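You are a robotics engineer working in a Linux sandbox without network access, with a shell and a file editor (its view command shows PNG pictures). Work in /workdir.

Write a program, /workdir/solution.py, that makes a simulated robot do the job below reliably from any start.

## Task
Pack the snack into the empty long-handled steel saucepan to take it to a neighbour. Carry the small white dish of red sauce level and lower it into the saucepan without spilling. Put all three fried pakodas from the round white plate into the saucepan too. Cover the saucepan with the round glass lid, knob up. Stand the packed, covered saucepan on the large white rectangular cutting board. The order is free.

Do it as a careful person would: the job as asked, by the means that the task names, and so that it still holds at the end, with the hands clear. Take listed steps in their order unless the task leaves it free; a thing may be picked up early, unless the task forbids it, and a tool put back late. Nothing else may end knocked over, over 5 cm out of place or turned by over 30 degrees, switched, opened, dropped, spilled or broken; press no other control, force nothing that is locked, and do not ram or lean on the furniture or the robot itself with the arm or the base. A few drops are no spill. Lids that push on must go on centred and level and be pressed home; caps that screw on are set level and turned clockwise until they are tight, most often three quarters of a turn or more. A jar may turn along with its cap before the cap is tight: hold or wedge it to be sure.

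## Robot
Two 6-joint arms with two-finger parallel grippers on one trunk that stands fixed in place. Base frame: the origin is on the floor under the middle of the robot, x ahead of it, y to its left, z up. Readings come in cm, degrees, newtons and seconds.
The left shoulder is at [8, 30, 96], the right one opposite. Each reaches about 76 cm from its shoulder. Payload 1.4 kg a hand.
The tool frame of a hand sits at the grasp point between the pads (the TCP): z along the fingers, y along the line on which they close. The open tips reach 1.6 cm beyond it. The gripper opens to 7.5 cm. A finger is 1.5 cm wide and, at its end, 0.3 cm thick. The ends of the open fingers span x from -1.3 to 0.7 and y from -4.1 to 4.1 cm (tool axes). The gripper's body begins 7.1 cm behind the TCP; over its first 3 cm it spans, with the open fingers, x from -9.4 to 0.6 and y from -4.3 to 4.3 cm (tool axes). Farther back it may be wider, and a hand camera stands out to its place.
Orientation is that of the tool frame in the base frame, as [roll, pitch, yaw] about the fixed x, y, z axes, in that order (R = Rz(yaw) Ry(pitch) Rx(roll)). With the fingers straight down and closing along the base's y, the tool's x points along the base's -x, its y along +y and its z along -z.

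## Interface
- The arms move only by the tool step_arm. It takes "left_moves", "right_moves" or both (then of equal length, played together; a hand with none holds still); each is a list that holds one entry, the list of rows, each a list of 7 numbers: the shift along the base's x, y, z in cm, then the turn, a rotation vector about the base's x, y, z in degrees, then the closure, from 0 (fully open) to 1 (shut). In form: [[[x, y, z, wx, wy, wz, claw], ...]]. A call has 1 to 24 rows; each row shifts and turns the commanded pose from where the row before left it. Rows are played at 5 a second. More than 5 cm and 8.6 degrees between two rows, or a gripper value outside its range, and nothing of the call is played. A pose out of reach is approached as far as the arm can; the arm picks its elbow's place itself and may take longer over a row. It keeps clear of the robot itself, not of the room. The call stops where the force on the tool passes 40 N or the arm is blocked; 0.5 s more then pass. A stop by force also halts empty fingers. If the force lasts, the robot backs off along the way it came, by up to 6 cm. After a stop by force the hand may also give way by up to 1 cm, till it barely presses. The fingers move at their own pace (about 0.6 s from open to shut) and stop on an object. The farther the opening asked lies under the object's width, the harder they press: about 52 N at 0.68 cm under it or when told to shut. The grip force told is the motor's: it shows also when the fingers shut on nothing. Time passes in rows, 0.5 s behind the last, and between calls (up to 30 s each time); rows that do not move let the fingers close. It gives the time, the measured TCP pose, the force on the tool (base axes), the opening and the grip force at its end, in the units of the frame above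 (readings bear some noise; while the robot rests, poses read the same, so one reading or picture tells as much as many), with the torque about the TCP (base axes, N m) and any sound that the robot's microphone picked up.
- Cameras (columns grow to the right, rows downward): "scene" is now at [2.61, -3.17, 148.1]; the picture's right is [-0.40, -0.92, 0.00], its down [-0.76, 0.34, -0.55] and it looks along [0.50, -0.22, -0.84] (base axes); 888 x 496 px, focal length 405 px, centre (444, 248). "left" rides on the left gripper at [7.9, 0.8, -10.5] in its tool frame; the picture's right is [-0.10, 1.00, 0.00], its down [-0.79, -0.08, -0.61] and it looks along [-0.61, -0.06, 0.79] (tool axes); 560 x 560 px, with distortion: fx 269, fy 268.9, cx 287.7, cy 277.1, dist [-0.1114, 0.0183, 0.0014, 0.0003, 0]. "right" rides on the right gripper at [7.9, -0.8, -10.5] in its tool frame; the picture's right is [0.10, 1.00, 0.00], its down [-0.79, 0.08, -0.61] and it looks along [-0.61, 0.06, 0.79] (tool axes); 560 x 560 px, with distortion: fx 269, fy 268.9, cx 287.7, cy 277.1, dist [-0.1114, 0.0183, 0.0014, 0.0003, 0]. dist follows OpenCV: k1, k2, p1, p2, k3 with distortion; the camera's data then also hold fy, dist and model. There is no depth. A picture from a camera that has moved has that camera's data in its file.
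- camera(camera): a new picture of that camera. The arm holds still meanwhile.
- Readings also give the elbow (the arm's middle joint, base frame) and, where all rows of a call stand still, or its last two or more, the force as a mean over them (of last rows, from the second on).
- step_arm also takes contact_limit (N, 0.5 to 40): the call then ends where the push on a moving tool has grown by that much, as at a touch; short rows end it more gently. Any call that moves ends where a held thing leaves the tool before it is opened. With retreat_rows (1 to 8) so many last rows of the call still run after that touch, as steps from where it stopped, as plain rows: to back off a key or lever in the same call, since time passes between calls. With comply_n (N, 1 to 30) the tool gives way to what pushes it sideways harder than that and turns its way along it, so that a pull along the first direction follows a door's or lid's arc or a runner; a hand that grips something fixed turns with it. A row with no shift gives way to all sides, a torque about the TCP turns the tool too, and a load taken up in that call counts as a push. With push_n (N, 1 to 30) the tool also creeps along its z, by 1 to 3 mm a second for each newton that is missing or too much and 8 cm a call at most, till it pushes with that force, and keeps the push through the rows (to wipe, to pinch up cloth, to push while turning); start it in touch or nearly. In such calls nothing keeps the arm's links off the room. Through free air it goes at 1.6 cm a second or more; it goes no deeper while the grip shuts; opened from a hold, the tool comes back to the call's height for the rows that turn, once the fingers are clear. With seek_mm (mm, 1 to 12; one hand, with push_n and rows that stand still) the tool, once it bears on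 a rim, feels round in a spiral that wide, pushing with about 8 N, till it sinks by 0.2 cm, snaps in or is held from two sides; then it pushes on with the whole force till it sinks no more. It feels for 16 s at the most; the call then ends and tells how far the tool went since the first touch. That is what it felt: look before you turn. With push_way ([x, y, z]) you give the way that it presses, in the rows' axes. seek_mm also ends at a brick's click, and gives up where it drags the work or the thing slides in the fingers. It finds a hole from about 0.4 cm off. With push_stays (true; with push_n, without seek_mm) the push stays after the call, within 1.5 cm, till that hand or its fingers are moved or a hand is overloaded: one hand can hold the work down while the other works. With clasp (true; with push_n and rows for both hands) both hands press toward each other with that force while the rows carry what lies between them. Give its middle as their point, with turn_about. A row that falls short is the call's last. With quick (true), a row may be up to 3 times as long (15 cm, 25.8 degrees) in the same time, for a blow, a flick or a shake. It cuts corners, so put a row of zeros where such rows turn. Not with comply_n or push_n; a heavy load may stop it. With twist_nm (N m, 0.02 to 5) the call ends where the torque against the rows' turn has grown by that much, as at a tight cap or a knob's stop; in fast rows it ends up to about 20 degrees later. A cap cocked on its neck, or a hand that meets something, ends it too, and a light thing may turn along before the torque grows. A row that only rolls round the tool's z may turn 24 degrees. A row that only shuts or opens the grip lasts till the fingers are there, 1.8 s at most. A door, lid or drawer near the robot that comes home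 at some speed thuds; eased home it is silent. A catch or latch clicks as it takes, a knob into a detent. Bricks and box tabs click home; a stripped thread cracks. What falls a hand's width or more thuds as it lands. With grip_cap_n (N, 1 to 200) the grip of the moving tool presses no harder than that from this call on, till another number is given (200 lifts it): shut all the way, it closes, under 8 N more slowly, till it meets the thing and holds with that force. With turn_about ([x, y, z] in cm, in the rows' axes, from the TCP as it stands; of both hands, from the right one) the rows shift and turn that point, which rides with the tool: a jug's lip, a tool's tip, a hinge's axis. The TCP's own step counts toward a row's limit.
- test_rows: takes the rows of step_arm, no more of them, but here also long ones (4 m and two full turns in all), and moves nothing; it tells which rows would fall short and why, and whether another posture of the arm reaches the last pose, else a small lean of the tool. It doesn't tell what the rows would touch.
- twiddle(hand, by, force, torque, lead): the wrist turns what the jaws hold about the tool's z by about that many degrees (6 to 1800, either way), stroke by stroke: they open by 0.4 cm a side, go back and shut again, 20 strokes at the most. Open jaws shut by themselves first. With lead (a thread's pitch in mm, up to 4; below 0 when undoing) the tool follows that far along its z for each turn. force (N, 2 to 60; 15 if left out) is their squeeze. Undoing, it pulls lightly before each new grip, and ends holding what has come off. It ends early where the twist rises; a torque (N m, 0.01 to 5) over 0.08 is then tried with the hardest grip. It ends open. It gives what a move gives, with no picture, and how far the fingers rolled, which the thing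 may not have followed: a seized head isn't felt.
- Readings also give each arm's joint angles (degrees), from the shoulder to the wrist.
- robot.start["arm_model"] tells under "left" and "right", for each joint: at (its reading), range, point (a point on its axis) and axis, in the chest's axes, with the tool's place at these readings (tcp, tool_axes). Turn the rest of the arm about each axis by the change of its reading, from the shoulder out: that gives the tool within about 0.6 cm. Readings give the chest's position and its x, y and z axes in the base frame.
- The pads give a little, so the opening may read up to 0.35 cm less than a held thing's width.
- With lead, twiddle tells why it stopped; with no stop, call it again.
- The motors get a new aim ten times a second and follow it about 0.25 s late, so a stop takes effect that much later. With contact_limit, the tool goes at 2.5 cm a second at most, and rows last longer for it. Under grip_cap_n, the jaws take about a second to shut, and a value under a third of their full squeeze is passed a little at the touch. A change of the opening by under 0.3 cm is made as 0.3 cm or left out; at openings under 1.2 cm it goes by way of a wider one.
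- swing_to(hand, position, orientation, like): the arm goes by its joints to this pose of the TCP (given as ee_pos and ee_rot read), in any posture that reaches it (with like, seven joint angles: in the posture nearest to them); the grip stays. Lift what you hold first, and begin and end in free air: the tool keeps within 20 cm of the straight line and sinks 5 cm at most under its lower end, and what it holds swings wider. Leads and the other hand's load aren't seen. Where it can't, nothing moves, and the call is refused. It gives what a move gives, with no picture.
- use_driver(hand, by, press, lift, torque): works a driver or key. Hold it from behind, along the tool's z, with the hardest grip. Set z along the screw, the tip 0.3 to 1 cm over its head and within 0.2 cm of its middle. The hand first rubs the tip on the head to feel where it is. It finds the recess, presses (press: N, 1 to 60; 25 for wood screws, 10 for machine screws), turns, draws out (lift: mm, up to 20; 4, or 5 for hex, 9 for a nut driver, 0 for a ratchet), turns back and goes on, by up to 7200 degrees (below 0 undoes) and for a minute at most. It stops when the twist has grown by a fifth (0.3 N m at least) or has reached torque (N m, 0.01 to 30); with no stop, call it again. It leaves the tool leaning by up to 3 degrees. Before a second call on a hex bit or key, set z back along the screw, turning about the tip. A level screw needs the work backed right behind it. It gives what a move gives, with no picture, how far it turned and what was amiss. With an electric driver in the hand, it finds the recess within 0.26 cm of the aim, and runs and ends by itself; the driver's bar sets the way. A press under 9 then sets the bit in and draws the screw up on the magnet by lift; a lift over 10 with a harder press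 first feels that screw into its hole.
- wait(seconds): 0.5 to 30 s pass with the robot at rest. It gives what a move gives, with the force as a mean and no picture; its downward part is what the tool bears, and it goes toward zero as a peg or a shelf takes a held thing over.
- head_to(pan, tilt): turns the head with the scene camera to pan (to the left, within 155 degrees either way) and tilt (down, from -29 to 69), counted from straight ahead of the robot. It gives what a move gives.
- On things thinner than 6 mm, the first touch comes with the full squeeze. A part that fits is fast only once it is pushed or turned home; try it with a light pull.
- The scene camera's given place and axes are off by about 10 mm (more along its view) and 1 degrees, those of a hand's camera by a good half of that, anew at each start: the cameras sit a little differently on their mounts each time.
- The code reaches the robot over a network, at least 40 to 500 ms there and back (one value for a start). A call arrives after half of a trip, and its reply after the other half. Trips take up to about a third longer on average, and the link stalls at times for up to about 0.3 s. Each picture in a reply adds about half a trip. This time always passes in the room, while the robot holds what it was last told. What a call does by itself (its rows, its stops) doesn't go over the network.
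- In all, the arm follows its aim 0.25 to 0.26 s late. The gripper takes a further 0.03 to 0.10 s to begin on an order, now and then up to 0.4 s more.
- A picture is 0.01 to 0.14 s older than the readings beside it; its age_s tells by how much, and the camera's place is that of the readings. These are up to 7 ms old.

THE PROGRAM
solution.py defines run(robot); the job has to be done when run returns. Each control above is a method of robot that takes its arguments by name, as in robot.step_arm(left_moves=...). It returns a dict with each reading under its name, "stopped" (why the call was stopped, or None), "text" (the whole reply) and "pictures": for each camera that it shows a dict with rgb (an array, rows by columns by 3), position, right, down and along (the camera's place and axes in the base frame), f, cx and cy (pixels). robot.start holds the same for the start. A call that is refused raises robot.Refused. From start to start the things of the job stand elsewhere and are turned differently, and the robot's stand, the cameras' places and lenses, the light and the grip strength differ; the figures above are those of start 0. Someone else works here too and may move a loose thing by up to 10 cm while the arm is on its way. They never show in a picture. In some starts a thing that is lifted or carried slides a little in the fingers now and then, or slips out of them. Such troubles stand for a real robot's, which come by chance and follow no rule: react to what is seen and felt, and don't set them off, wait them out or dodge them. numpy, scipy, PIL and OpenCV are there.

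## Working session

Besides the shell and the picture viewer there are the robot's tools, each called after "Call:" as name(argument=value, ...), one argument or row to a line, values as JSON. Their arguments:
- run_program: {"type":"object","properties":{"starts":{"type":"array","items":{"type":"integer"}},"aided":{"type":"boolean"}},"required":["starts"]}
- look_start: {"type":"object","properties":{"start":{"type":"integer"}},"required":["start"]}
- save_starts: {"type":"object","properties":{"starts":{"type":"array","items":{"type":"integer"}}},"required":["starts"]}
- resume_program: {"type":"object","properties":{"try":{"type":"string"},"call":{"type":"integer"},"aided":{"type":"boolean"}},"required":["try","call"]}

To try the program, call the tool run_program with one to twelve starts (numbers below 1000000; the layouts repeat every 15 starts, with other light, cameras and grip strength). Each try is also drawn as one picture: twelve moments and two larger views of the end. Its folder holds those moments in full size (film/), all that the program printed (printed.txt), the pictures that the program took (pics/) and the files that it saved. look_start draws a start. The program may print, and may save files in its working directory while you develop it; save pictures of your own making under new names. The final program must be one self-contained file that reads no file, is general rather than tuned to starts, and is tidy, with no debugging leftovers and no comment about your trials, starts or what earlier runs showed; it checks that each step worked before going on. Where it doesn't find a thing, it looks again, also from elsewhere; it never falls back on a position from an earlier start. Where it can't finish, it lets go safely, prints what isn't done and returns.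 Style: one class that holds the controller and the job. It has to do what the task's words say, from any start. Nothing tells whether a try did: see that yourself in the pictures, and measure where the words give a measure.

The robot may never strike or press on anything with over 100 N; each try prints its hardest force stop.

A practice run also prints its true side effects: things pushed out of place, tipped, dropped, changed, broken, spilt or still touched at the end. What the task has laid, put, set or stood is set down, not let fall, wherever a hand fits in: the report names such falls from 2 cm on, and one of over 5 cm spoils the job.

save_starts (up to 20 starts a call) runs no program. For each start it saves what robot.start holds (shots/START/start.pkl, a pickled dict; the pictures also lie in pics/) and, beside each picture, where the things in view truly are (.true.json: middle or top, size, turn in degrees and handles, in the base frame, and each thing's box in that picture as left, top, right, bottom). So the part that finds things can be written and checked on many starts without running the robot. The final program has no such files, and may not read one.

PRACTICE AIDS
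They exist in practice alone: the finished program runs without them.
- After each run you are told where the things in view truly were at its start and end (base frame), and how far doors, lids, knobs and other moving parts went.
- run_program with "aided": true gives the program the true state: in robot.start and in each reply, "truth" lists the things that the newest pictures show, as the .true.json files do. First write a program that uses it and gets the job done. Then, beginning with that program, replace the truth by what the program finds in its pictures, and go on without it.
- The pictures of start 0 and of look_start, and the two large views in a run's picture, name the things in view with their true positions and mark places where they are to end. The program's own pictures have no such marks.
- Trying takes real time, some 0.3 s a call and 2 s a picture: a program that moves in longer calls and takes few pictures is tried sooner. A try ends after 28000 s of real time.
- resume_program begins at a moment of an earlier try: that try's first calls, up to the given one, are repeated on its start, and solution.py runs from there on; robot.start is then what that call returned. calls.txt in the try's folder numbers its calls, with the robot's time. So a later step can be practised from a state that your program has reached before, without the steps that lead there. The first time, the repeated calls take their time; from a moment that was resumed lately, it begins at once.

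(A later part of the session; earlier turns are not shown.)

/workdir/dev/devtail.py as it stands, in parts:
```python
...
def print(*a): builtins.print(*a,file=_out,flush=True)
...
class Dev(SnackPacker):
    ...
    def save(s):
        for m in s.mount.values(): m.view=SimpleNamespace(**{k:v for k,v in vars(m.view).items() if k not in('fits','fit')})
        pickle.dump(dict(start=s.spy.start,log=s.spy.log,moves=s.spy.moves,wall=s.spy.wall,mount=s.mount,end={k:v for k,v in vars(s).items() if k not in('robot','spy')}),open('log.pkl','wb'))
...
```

Call:
run_program(
  starts=[85,86,87,88,89,90,91,92,93,94,95,96],
)

```text
start 85: the program ran to its end; ended at 562 s after 271 calls; force stops 0; side effects: none; picture: runs/034_start85/film.png
truly, at the start (base frame, cm): dip dish middle [62.0, 9.0, 88.5], turned -90.0 degrees; saucepan middle [55.3, 0.0, 91.9], turned 0.0 degrees; pakoda middle [49.0, 30.3, 88.9], turned -90.0 degrees; pakoda middle [49.0, 22.3, 88.8], turned -90.0 degrees; pakoda middle [55.5, 26.3, 88.9], turned -90.0 degrees; saucepan lid middle [49.6, -51.8, 89.9], turned 106.0 degrees; board top [72.0, -20.1, 88.1], turned -90.0 degrees; side plate middle [51.5, 26.3, 88.0], turned -90.0 degrees; top drawer middle [60.2, -12.0, 75.2], slid to 0.0 (shut 0.0, open 47.5); plastic board middle [72.0, -20.1, 87.5], turned -90.0 degrees; second drawer middle [60.2, -12.0, 61.4], slid to 0.0 (shut 0.0, open 47.5)
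truly, at the end (base frame, cm): dip dish middle [65.8, -27.7, 90.1], turned -138.0 degrees; saucepan middle [72.0, -33.3, 93.0], turned -63.0 degrees; pakoda middle [70.3, -21.0, 89.9], turned -78.0 degrees; pakoda middle [72.6, -24.3, 89.8], turned 13.0 degrees; pakoda middle [71.3, -27.6, 89.8], turned -138.0 degrees; saucepan lid middle [68.3, -25.9, 99.6], turned 117.0 degrees
truly, parts that move: top drawer slides from 0 (shut) to 475 (open) mm: 0 at the start, 0 to 0 on the way, 0 at the end; second drawer slides from 0 (shut) to 475 (open) mm: 0 at the start, 0 to 0 on the way, 0 at the end; kitchen scale tare button slides from 0 (shut) to 2 (open) mm: -0 at the start, -0 to -0 on the way, -0 at the end
Setback: the saucepan was stopped on its way: stopped in row 7 (right hand): the held thing left the tool; the commanded pose is now the measured one
Setback: the fingers missed the pakoda
The job is done.

start 86: the program ran to its end; ended at 519 s after 249 calls; force stops 0; side effects: none; picture: runs/034_start86/film.png
truly, at the start (base frame, cm): dip dish middle [62.0, 14.0, 88.5], turned -90.0 degrees; saucepan middle [55.3, 5.0, 91.9], turned 0.0 degrees; pakoda middle [49.0, 35.3, 88.9], turned -90.0 degrees; pakoda middle [49.0, 27.3, 88.8], turned -90.0 degrees; pakoda middle [55.5, 31.3, 88.9], turned -90.0 degrees; saucepan lid middle [48.5, -41.4, 89.9], turned 2.0 degrees; board top [72.0, -15.1, 88.1], turned -90.0 degrees; side plate middle [51.5, 31.3, 88.0], turned -90.0 degrees; top drawer middle [60.2, -7.0, 75.2], slid to 0.0 (shut 0.0, open 47.5); plastic board middle [72.0, -15.1, 87.5], turned -90.0 degrees
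truly, at the end (base frame, cm): dip dish middle [66.7, -22.9, 90.1], turned -159.0 degrees; saucepan middle [71.5, -29.5, 93.0], turned -74.0 degrees; pakoda middle [74.3, -17.8, 89.9], turned 150.0 degrees; pakoda middle [73.7, -22.0, 89.8], turned 5.0 degrees; pakoda middle [71.0, -17.6, 89.8], turned -96.0 degrees; saucepan lid middle [69.2, -21.6, 99.7], turned 18.0 degrees; board top [72.0, -15.1, 88.1], turned -90.0 degrees; side plate middle [51.0, 31.4, 88.0], turned -90.0 degrees
truly, parts that move: top drawer slides from 0 (shut) to 475 (open) mm: 0 at the start, 0 to 0 on the way, 0 at the end; kitchen scale tare button slides from 0 (shut) to 2 (open) mm: -0 at the start, -0 to -0 on the way, -0 at the end; second drawer slides from 0 (shut) to 475 (open) mm: 0 at the start, 0 to 0 on the way, 0 at the end
Setback: the fingers missed the pakoda
Setback: the dish slipped out of the fingers
The job is done.

start 87: the program ran to its end; ended at 459 s after 243 calls; force stops 0; side effects: none; picture: runs/034_start87/film.png
truly, at the start (base frame, cm): dip dish middle [62.0, -1.0, 88.5], turned -90.0 degrees; saucepan middle [36.6, -10.0, 91.9], turned -168.0 degrees; pakoda middle [49.0, 20.3, 88.9], turned -90.0 degrees; pakoda middle [49.0, 12.3, 88.8], turned -90.0 degrees; pakoda middle [55.5, 16.3, 88.9], turned -90.0 degrees; saucepan lid middle [48.1, -43.3, 89.9], turned 175.0 degrees; board top [72.0, -30.1, 88.1], turned -90.0 degrees; side plate middle [51.5, 16.3, 88.0], turned -90.0 degrees; top drawer middle [60.2, -22.0, 75.2], slid to 0.0 (shut 0.0, open 47.5); second drawer middle [60.2, -22.0, 61.4], slid to 0.0 (shut 0.0, open 47.5); plastic board middle [72.0, -30.1, 87.5], turned -90.0 degrees
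truly, at the end (base frame, cm): dip dish middle [70.3, -26.7, 90.1], turned -83.0 degrees; saucepan middle [64.3, -37.1, 93.0], turned -122.0 degrees; pakoda middle [65.5, -34.2, 89.9], turned 33.0 degrees; pakoda middle [68.8, -35.7, 89.8], turned -75.0 degrees; pakoda middle [70.6, -33.1, 89.8], turned -96.0 degrees; saucepan lid middle [68.7, -30.0, 99.6], turned 175.0 degrees; board top [72.0, -30.1, 88.1], turned -90.0 degrees
truly, parts that move: top drawer slides from 0 (shut) to 475 (open) mm: 0 at the start, 0 to 0 on the way, 0 at the end; second drawer slides from 0 (shut) to 475 (open) mm: 0 at the start, 0 to 0 on the way, 0 at the end; kitchen scale tare button slides from 0 (shut) to 2 (open) mm: -0 at the start, -0 to -0 on the way, -0 at the end
The job is done.

start 88: the program ran to its end; ended at 429 s after 213 calls; force stops 0; side effects: none; picture: runs/034_start88/film.png
truly, at the start (base frame, cm): dip dish middle [68.6, 12.2, 88.5], turned -48.0 degrees; saucepan middle [38.4, -2.9, 91.9], turned 176.0 degrees; pakoda middle [49.0, 30.3, 88.9], turned -90.0 degrees; pakoda middle [49.0, 22.3, 88.8], turned -90.0 degrees; pakoda middle [55.5, 26.3, 88.9], turned -90.0 degrees; saucepan lid middle [45.6, -38.3, 89.9], turned 161.0 degrees; board top [72.0, -20.1, 88.1], turned -90.0 degrees; side plate middle [51.5, 26.3, 88.0], turned -90.0 degrees; top drawer middle [60.2, -12.0, 75.2], slid to 0.0 (shut 0.0, open 47.5); plastic board middle [72.0, -20.1, 87.5], turned -90.0 degrees; second drawer middle [60.2, -12.0, 61.4], slid to 0.0 (shut 0.0, open 47.5)
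truly, at the end (base frame, cm): dip dish middle [69.7, -25.2, 90.1], turned -69.0 degrees; saucepan middle [63.2, -34.6, 93.0], turned -126.0 degrees; pakoda middle [64.3, -32.5, 89.9], turned 23.0 degrees; pakoda middle [67.9, -32.7, 89.8], turned -84.0 degrees; pakoda middle [70.9, -31.4, 89.8], turned 56.0 degrees; saucepan lid middle [68.2, -27.9, 99.6], turned 177.0 degrees; board top [72.0, -20.1, 88.1], turned -90.0 degrees
truly, parts that move: top drawer slides from 0 (shut) to 475 (open) mm: 0 at the start, 0 to 0 on the way, 0 at the end; second drawer slides from 0 (shut) to 475 (open) mm: 0 at the start, 0 to 0 on the way, 0 at the end; kitchen scale tare button slides from 0 (shut) to 2 (open) mm: -0 at the start, -0 to -0 on the way, -0 at the end; third drawer slides from 0 (shut) to 475 (open) mm: 0 at the start, 0 to 0 on the way, 0 at the end
The job is done.

start 89: the program ran to its end; ended at 499 s after 250 calls; force stops 0; side effects: none; picture: runs/034_start89/film.png
truly, at the start (base frame, cm): dip dish middle [70.8, 15.4, 88.5], turned 86.0 degrees; saucepan middle [37.5, -2.9, 91.9], turned 150.0 degrees; pakoda middle [49.0, 30.3, 88.9], turned -90.0 degrees; pakoda middle [49.0, 22.3, 88.8], turned -90.0 degrees; pakoda middle [55.5, 26.3, 88.9], turned -90.0 degrees; saucepan lid middle [44.7, -33.7, 89.9], turned 84.0 degrees; board top [72.0, -20.1, 88.1], turned -90.0 degrees; side plate middle [51.5, 26.3, 88.0], turned -90.0 degrees; top drawer middle [60.2, -12.0, 75.2], slid to 0.0 (shut 0.0, open 47.5); plastic board middle [72.0, -20.1, 87.5], turned -90.0 degrees; second drawer middle [60.2, -12.0, 61.4], slid to 0.0 (shut 0.0, open 47.5)
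truly, at the end (base frame, cm): dip dish middle [71.7, -29.1, 90.1], turned -12.0 degrees; saucepan middle [63.5, -34.2, 93.0], turned -128.0 degrees; pakoda middle [67.8, -23.6, 89.9], turned -31.0 degrees; pakoda middle [70.4, -21.6, 89.8], turned -39.0 degrees; pakoda middle [66.4, -31.5, 89.8], turned -44.0 degrees; saucepan lid middle [68.7, -27.6, 99.7], turned 100.0 degrees; board top [72.0, -20.1, 88.1], turned -90.0 degrees
truly, parts that move: top drawer slides from 0 (shut) to 475 (open) mm: 0 at the start, 0 to 0 on the way, 0 at the end; second drawer slides from 0 (shut) to 475 (open) mm: 0 at the start, 0 to 0 on the way, 0 at the end; kitchen scale tare button slides from 0 (shut) to 2 (open) mm: -0 at the start, -0 to -0 on the way, -0 at the end
Setback: the pakoda slipped out of the fingers
The job is done.

start 90: the program ran to its end; ended at 469 s after 230 calls; force stops 0; side effects: none; picture: runs/034_start90/film.png
truly, at the start (base frame, cm): dip dish middle [62.0, 4.0, 88.5], turned -90.0 degrees; saucepan middle [37.2, -6.0, 91.9], turned 172.0 degrees; pakoda middle [49.0, 25.3, 88.9], turned -90.0 degrees; pakoda middle [49.0, 17.3, 88.8], turned -90.0 degrees; pakoda middle [55.5, 21.3, 88.9], turned -90.0 degrees; saucepan lid middle [45.6, -46.4, 89.9], turned -20.0 degrees; board top [72.0, -25.1, 88.1], turned -90.0 degrees; side plate middle [51.5, 21.3, 88.0], turned -90.0 degrees; top drawer middle [60.2, -17.0, 75.2], slid to 0.0 (shut 0.0, open 47.5); plastic board middle [72.0, -25.1, 87.5], turned -90.0 degrees; second drawer middle [60.2, -17.0, 61.4], slid to 0.0 (shut 0.0, open 47.5)
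truly, at the end (base frame, cm): dip dish middle [70.7, -26.8, 90.1], turned -89.0 degrees; saucepan middle [64.4, -36.4, 93.0], turned -122.0 degrees; pakoda middle [65.4, -34.2, 89.9], turned 32.0 degrees; pakoda middle [69.6, -34.4, 89.8], turned -75.0 degrees; pakoda middle [72.9, -32.9, 89.8], turned 68.0 degrees; saucepan lid middle [68.8, -29.2, 99.6], turned 4.0 degrees; board top [72.0, -25.1, 88.1], turned -90.0 degrees
truly, parts that move: top drawer slides from 0 (shut) to 475 (open) mm: 0 at the start, 0 to 0 on the way, 0 at the end; second drawer slides from 0 (shut) to 475 (open) mm: 0 at the start, 0 to 0 on the way, 0 at the end; kitchen scale tare button slides from 0 (shut) to 2 (open) mm: -0 at the start, -0 to -0 on the way, -0 at the end; third drawer slides from 0 (shut) to 475 (open) mm: 0 at the start, 0 to 0 on the way, 0 at the end
Setback: the pakoda slipped out of the fingers
Setback: the pakoda slipped out of the fingers
The job is done.

start 91: the program ran to its end; ended at 480 s after 242 calls; force stops 0; side effects: none; picture: runs/034_start91/film.png
truly, at the start (base frame, cm): dip dish middle [62.0, -1.0, 88.5], turned -90.0 degrees; saucepan middle [37.7, -16.5, 91.9], turned -175.0 degrees; pakoda middle [49.0, 20.3, 88.9], turned -90.0 degrees; pakoda middle [49.0, 12.3, 88.8], turned -90.0 degrees; pakoda middle [55.5, 16.3, 88.9], turned -90.0 degrees; saucepan lid middle [44.5, -49.5, 89.9], turned 65.0 degrees; board top [72.0, -30.1, 88.1], turned -90.0 degrees; side plate middle [51.5, 16.3, 88.0], turned -90.0 degrees; top drawer middle [60.2, -22.0, 75.2], slid to 0.0 (shut 0.0, open 47.5); second drawer middle [60.2, -22.0, 61.4], slid to 0.0 (shut 0.0, open 47.5); plastic board middle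 [72.0, -30.1, 87.5], turned -90.0 degrees
truly, at the end (base frame, cm): dip dish middle [72.0, -30.4, 90.1], turned -135.0 degrees; saucepan middle [63.9, -37.1, 93.0], turned -127.0 degrees; pakoda middle [69.4, -24.6, 89.9], turned -28.0 degrees; pakoda middle [67.1, -35.6, 89.8], turned -170.0 degrees; pakoda middle [67.3, -26.9, 89.8], turned -30.0 degrees; saucepan lid middle [68.9, -30.6, 99.6], turned 69.0 degrees; board top [72.0, -30.1, 88.1], turned -90.0 degrees
truly, parts that move: top drawer slides from 0 (shut) to 475 (open) mm: 0 at the start, 0 to 0 on the way, 0 at the end; second drawer slides from 0 (shut) to 475 (open) mm: 0 at the start, 0 to 0 on the way, 0 at the end; kitchen scale tare button slides from 0 (shut) to 2 (open) mm: -0 at the start, -0 to -0 on the way, -0 at the end
Setback: the pakoda slipped out of the fingers
The job is done.

start 92: the program ran to its end; ended at 507 s after 242 calls; force stops 0; side effects: none; picture: runs/034_start92/film.png
truly, at the start (base frame, cm): dip dish middle [67.0, 9.0, 88.5], turned -90.0 degrees; saucepan middle [48.5, -5.3, 91.9], turned -101.0 degrees; pakoda middle [54.0, 30.3, 88.9], turned -90.0 degrees; pakoda middle [54.0, 22.3, 88.8], turned -90.0 degrees; pakoda middle [60.5, 26.3, 88.9], turned -90.0 degrees; saucepan lid middle [51.0, -45.1, 89.9], turned -86.0 degrees; board top [77.0, -20.1, 88.1], turned -90.0 degrees; side plate middle [56.5, 26.3, 88.0], turned -90.0 degrees; top drawer middle [65.2, -12.0, 75.2], slid to 0.0 (shut 0.0, open 47.5); plastic board middle [77.0, -20.1, 87.5], turned -90.0 degrees; second drawer middle [65.2, -12.0, 61.4], slid to 0.0 (shut 0.0, open 47.5)
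truly, at the end (base frame, cm): dip dish middle [73.3, -28.5, 90.1], turned -107.0 degrees; saucepan middle [72.0, -33.4, 93.0], turned -98.0 degrees; pakoda middle [77.3, -20.2, 89.9], turned -51.0 degrees; pakoda middle [71.7, -19.2, 89.8], turned 8.0 degrees; pakoda middle [74.4, -21.5, 90.0], turned -49.0 degrees; saucepan lid middle [73.2, -25.2, 99.6], turned -63.0 degrees; board top [77.0, -20.1, 88.1], turned -90.0 degrees
truly, parts that move: top drawer slides from 0 (shut) to 475 (open) mm: 0 at the start, 0 to 0 on the way, 0 at the end; second drawer slides from 0 (shut) to 475 (open) mm: 0 at the start, 0 to 0 on the way, 0 at the end; kitchen scale tare button slides from 0 (shut) to 2 (open) mm: -0 at the start, -0 to -0 on the way, -0 at the end
Setback: the fingers missed the pakoda
Setback: a pakoda is missing
Setback: a pakoda is missing
The job is done.

start 93: the program ran to its end; ended at 515 s after 237 calls; force stops 0; side effects: none; picture: runs/034_start93/film.png
truly, at the start (base frame, cm): dip dish middle [62.0, 4.0, 88.5], turned -90.0 degrees; saucepan middle [36.6, -9.9, 91.9], turned -163.0 degrees; pakoda middle [49.0, 25.3, 88.9], turned -90.0 degrees; pakoda middle [49.0, 17.3, 88.8], turned -90.0 degrees; pakoda middle [55.5, 21.3, 88.9], turned -90.0 degrees; saucepan lid middle [44.2, -48.5, 89.9], turned 84.0 degrees; board top [72.0, -25.1, 88.1], turned -90.0 degrees; side plate middle [51.5, 21.3, 88.0], turned -90.0 degrees; top drawer middle [60.2, -17.0, 75.2], slid to 0.0 (shut 0.0, open 47.5); plastic board middle [72.0, -25.1, 87.5], turned -90.0 degrees; second drawer middle [60.2, -17.0, 61.4], slid to 0.0 (shut 0.0, open 47.5)
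truly, at the end (base frame, cm): dip dish middle [72.6, -29.0, 90.1], turned -135.0 degrees; saucepan middle [64.0, -35.8, 93.0], turned -127.0 degrees; pakoda middle [68.8, -23.2, 89.9], turned -38.0 degrees; pakoda middle [65.0, -33.7, 89.8], turned -148.0 degrees; pakoda middle [70.1, -34.6, 89.8], turned 32.0 degrees; saucepan lid middle [69.0, -29.1, 99.6], turned 91.0 degrees; board top [72.0, -25.1, 88.1], turned -90.0 degrees
truly, parts that move: top drawer slides from 0 (shut) to 475 (open) mm: 0 at the start, 0 to 0 on the way, 0 at the end; second drawer slides from 0 (shut) to 475 (open) mm: 0 at the start, 0 to 0 on the way, 0 at the end; kitchen scale tare button slides from 0 (shut) to 2 (open) mm: -0 at the start, -0 to -0 on the way, -0 at the end
Setback: the pakoda slipped out of the fingers
The job is done.

start 94: the program ran to its end; ended at 486 s after 231 calls; force stops 0; side effects: none; picture: runs/034_start94/film.png
truly, at the start (base frame, cm): dip dish middle [57.0, -1.0, 88.5], turned -90.0 degrees; saucepan middle [50.3, -10.0, 91.9], turned 0.0 degrees; pakoda middle [44.0, 20.3, 88.9], turned -90.0 degrees; pakoda middle [44.0, 12.3, 88.8], turned -90.0 degrees; pakoda middle [50.5, 16.3, 88.9], turned -90.0 degrees; saucepan lid middle [39.6, -44.8, 89.9], turned 26.0 degrees; board top [67.0, -30.1, 88.1], turned -90.0 degrees; side plate middle [46.5, 16.3, 88.0], turned -90.0 degrees
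truly, at the end (base frame, cm): dip dish middle [61.9, -37.5, 90.1], turned -143.0 degrees; saucepan middle [67.4, -43.4, 93.0], turned -69.0 degrees; pakoda middle [66.1, -30.1, 89.9], turned -75.0 degrees; pakoda middle [69.9, -33.9, 89.8], turned -3.0 degrees; pakoda middle [68.4, -38.1, 89.8], turned -158.0 degrees; saucepan lid middle [64.5, -35.7, 99.6], turned 50.0 degrees; board top [67.0, -30.1, 88.1], turned -90.0 degrees
truly, parts that move: top drawer slides from 0 (shut) to 475 (open) mm: 0 at the start, 0 to 0 on the way, 0 at the end; kitchen scale tare button slides from 0 (shut) to 2 (open) mm: -0 at the start, -0 to -0 on the way, -0 at the end; second drawer slides from 0 (shut) to 475 (open) mm: 0 at the start, 0 to 0 on the way, 0 at the end
The job is done.

start 95: the program ran to its end; ended at 513 s after 297 calls; force stops 0; side effects: none; picture: runs/034_start95/film.png
truly, at the start (base frame, cm): dip dish middle [62.0, 4.0, 88.5], turned -90.0 degrees; saucepan middle [55.3, -5.0, 91.9], turned 0.0 degrees; pakoda middle [49.0, 25.3, 88.9], turned -90.0 degrees; pakoda middle [49.0, 17.3, 88.8], turned -90.0 degrees; pakoda middle [55.5, 21.3, 88.9], turned -90.0 degrees; saucepan lid middle [43.8, -36.3, 89.9], turned -167.0 degrees; board top [72.0, -25.1, 88.1], turned -90.0 degrees; side plate middle [51.5, 21.3, 88.0], turned -90.0 degrees; top drawer middle [60.2, -17.0, 75.2], slid to 0.0 (shut 0.0, open 47.5); plastic board middle [72.0, -25.1, 87.5], turned -90.0 degrees; second drawer middle [60.2, -17.0, 61.4], slid to 0.0 (shut 0.0, open 47.5)
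truly, at the end (base frame, cm): dip dish middle [71.8, -28.7, 90.1], turned -127.0 degrees; saucepan middle [71.3, -37.5, 93.0], turned -73.0 degrees; pakoda middle [63.7, -26.5, 89.9], turned -43.0 degrees; pakoda middle [63.0, -30.1, 89.8], turned -161.0 degrees; pakoda middle [65.9, -34.8, 89.8], turned -27.0 degrees; saucepan lid middle [69.0, -29.6, 99.7], turned -134.0 degrees; board top [72.0, -25.1, 88.1], turned -90.0 degrees
truly, parts that move: top drawer slides from 0 (shut) to 475 (open) mm: 0 at the start, 0 to 0 on the way, 0 at the end; second drawer slides from 0 (shut) to 475 (open) mm: 0 at the start, 0 to 0 on the way, 0 at the end; kitchen scale tare button slides from 0 (shut) to 2 (open) mm: -0 at the start, -0 to -0 on the way, -0 at the end
The job is done.

start 96: the program ran to its end; ended at 579 s after 306 calls; force stops 0; side effects: none; picture: runs/034_start96/film.png
truly, at the start (base frame, cm): dip dish middle [57.0, -1.0, 88.5], turned -90.0 degrees; saucepan middle [50.3, -10.0, 91.9], turned 0.0 degrees; pakoda middle [44.0, 20.3, 88.9], turned -90.0 degrees; pakoda middle [44.0, 12.3, 88.8], turned -90.0 degrees; pakoda middle [50.5, 16.3, 88.9], turned -90.0 degrees; saucepan lid middle [41.7, -55.3, 89.9], turned 13.0 degrees; board top [67.0, -30.1, 88.1], turned -90.0 degrees; side plate middle [46.5, 16.3, 88.0], turned -90.0 degrees; top drawer middle [55.2, -22.0, 75.2], slid to 0.0 (shut 0.0, open 47.5); plastic board middle [67.0, -30.1, 87.5], turned -90.0 degrees; second drawer middle [55.2, -22.0, 61.4], slid to 0.0 (shut 0.0, open 47.5)
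truly, at the end (base frame, cm): dip dish middle [68.9, -37.2, 90.1], turned -133.0 degrees; saucepan middle [68.9, -44.8, 93.0], turned -66.0 degrees; pakoda middle [61.7, -36.6, 89.9], turned -36.0 degrees; pakoda middle [61.5, -40.8, 89.8], turned -121.0 degrees; pakoda middle [64.6, -41.7, 89.8], turned 176.0 degrees; saucepan lid middle [65.4, -37.2, 99.6], turned 13.0 degrees; board top [67.0, -30.1, 88.1], turned -90.0 degrees
truly, parts that move: top drawer slides from 0 (shut) to 475 (open) mm: 0 at the start, 0 to 0 on the way, 0 at the end; second drawer slides from 0 (shut) to 475 (open) mm: 0 at the start, 0 to 0 on the way, 0 at the end; kitchen scale tare button slides from 0 (shut) to 2 (open) mm: -0 at the start, -0 to -0 on the way, -0 at the end; tap lever turns from 0 (shut) to 40 (open) degrees: 0 at the start, 0 to 0 on the way, 0 at the end
Setback: the pakoda isn't where it was
Setback: the pakoda slipped out of the fingers
Setback: the fingers missed the pakoda
Setback: the lid slipped out of the fingers
The job is done.
```

```bash
cd /workdir; cat > /tmp/chk.py <<'E'
import numpy as np
R={85:((65.8,-27.7),(72.0,-33.3,-63),[(70.3,-21),(72.6,-24.3),(71.3,-27.6)],(68.3,-25.9),(72,-20.1)),
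86:((66.7,-22.9),(71.5,-29.5,-74),[(74.3,-17.8),(73.7,-22),(71,-17.6)],(69.2,-21.6),(72,-15.1)),
87:((70.3,-26.7),(64.3,-37.1,-122),[(65.5,-34.2),(68.8,-35.7),(70.6,-33.1)],(68.7,-30),(72,-30.1)),
88:((69.7,-25.2),(63.2,-34.6,-126),[(64.3,-32.5),(67.9,-32.7),(70.9,-31.4)],(68.2,-27.9),(72,-20.1)),
89:((71.7,-29.1),(63.5,-34.2,-128),[(67.8,-23.6),(70.4,-21.6),(66.4,-31.5)],(68.7,-27.6),(72,-20.1)),
90:((70.7,-26.8),(64.4,-36.4,-122),[(65.4,-34.2),(69.6,-34.4),(72.9,-32.9)],(68.8,-29.2),(72,-25.1)),
91:((72,-30.4),(63.9,-37.1,-127),[(69.4,-24.6),(67.1,-35.6),(67.3,-26.9)],(68.9,-30.6),(72,-30.1)),
92:((73.3,-28.5),(72,-33.4,-98),[(77.3,-20.2),(71.7,-19.2),(74.4,-21.5)],(73.2,-25.2),(77,-20.1)),
93:((72.6,-29),(64,-35.8,-127),[(68.8,-23.2),(65,-33.7),(70.1,-34.6)],(69,-29.1),(72,-25.1)),
94:((61.9,-37.5),(67.4,-43.4,-69),[(66.1,-30.1),(69.9,-33.9),(68.4,-38.1)],(64.5,-35.7),(67,-30.1)),
95:((71.8,-28.7),(71.3,-37.5,-73),[(63.7,-26.5),(63,-30.1),(65.9,-34.8)],(69,-29.6),(72,-25.1)),
96:((68.9,-37.2),(68.9,-44.8,-66),[(61.7,-36.6),(61.5,-40.8),(64.6,-41.7)],(65.4,-37.2),(67,-30.1))}
for s,(d,p,k,l,b) in R.items():
    c=np.array(p[:2])-8.3*np.array([np.cos(np.radians(p[2])),np.sin(np.radians(p[2]))]);n=np.linalg.norm
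    print(s,'dish %.1f'%n(d-c),'pakodas',np.round(n(np.array(k)-c,axis=1),1),'lid off %.1f'%n(l-c),'pan from board middle',np.round(c-b,1))
E
python /tmp/chk.py; python -c "
from PIL import Image, ImageDraw
import glob
W=Image.new('RGB',(4*440,3*520))
for i,s in enumerate(range(85,97)):
    f=sorted(glob.glob(f'runs/034_start{s}/film/*'))[-1]
    im=Image.open(f).convert('RGB').crop((160,40,520,240)).resize((440,244))
    W.paste(im,((i%4)*440,(i//4)*520))
    p=sorted(glob.glob(f'runs/034_start{s}/pics/*_right.png'))[-1]
    im=Image.open(p).convert('RGB').crop((60,100,500,376))
    W.paste(im,((i%4)*440,(i//4)*520+244))
    ImageDraw.Draw(W).text(((i%4)*440+4,(i//4)*520+4),str(s),fill=(255,255,0))
W.save('pics/ends034.png')
"; cmp solution.py runs/034_start96/solution.py && echo same file; grep -nE "open\(|pickle|imwrite|truth|\.save|TODO|start [0-9]|trial|debug" solution.py; grep -nE "^(class|import|from|def run)" solution.py; grep -n "print(" solution.py
```

```text
85 dish 3.0 pakodas [5.3 4.7 3.5] lid off 0.1 pan from board middle [-3.8 -5.8]
86 dish 2.9 pakodas [6.3 4.5 4.3] lid off 0.1 pan from board middle [-2.8 -6.4]
87 dish 3.7 pakodas [5.2 5.6 3.6] lid off 0.1 pan from board middle [-3.3  0. ]
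88 dish 3.1 pakodas [6.  4.8 4.5] lid off 0.1 pan from board middle [-3.9 -7.8]
89 dish 3.4 pakodas [4.1 6.3 4.4] lid off 0.1 pan from board middle [-3.4 -7.6]
90 dish 3.2 pakodas [5.9 5.1 5.4] lid off 0.2 pan from board middle [-3.2 -4.3]
91 dish 3.1 pakodas [5.9 5.4 3.9] lid off 0.1 pan from board middle [-3.1 -0.4]
92 dish 3.3 pakodas [6.5 6.2 3.9] lid off 0.0 pan from board middle [-3.8 -5.1]
93 dish 3.6 pakodas [6.  6.  5.5] lid off 0.1 pan from board middle [-3.  -4.1]
94 dish 3.1 pakodas [5.8 5.7 4.7] lid off 0.1 pan from board middle [-2.6 -5.6]
95 dish 3.1 pakodas [6.  5.9 6. ] lid off 0.1 pan from board middle [-3.1 -4.5]
96 dish 3.4 pakodas [3.9 5.4 4.6] lid off 0.1 pan from board middle [-1.5 -7.1]
same file
5:from types import SimpleNamespace
7:import cv2
8:import numpy as np
9:from scipy.fft import fft2, ifft2, next_fast_len
10:from scipy.ndimage import gaussian_filter1d, map_coordinates, maximum_filter
11:from scipy.optimize import least_squares
12:from scipy.spatial.transform import Rotation
88:class Setback(Exception):
620:class SnackPacker:
1825:def run(robot):
1800:            print("Setback:", setback)
1822:        print("Not done: " + "; ".join(label for _, label in steps) if steps else "The job is done.")
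```

View /workdir/pics/ends034.png

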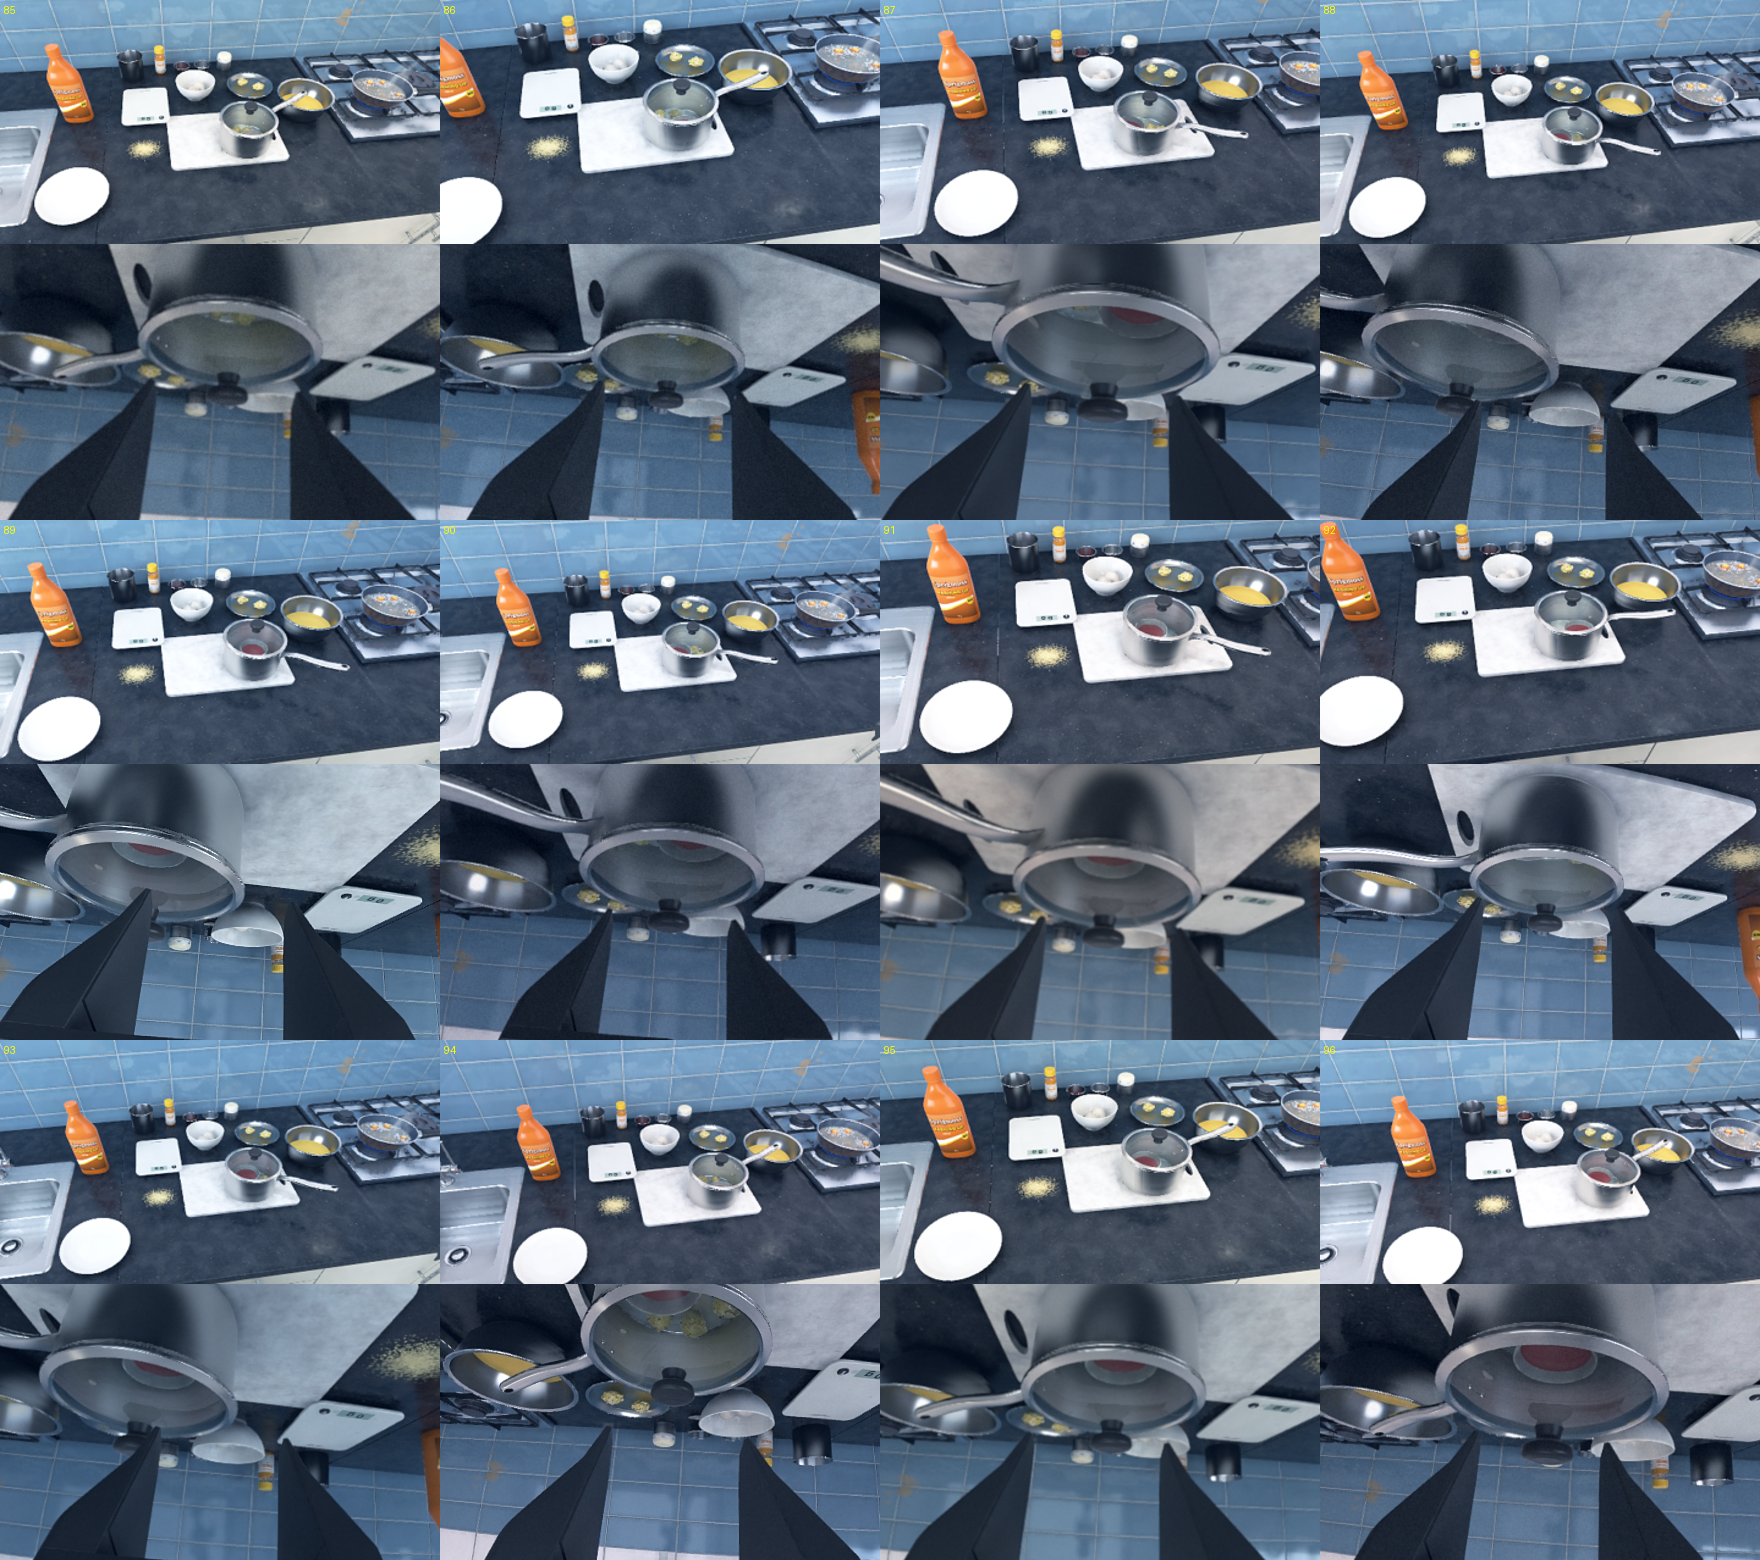

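```bash
cd /workdir; for d in runs/030_start* runs/034_start*; do s=${d##*start}; grep -h "Setback\|Not done" $d/printed.txt | cut -c1-70 | sed "s/^/$s /"; done > /tmp/all.txt; echo "in the successful tries:"; grep -v "^79 " /tmp/all.txt | cut -d' ' -f2- | sort | uniq -c | sort -rn; echo "start 79:"; grep "^79 " /tmp/all.txt | uniq -c; cat runs/030_start*/printed.txt runs/034_start*/printed.txt | grep -c "The job is done"; python -m py_compile solution.py && echo ok
```

```text
in the successful tries:
     14 Setback: the pakoda slipped out of the fingers
      8 Setback: the fingers missed the pakoda
      2 Setback: the pakoda isn't where it was
      2 Setback: a pakoda is missing
      1 Setback: the saucepan was stopped on its way: stopped in row 7 (right 
      1 Setback: the saucepan was stopped on its way: stopped in row 5 (right 
      1 Setback: the lid slipped out of the fingers
      1 Setback: the left hand can't reach [55.0, 21.0, 96.0]
      1 Setback: the dish slipped out of the fingers
start 79:
      2 79 Setback: the dish slipped out of the fingers
     14 79 Setback: nowhere in view: dish
      1 79 Not done: lowering the dish into the saucepan; standing the saucepan o
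23
ok
```

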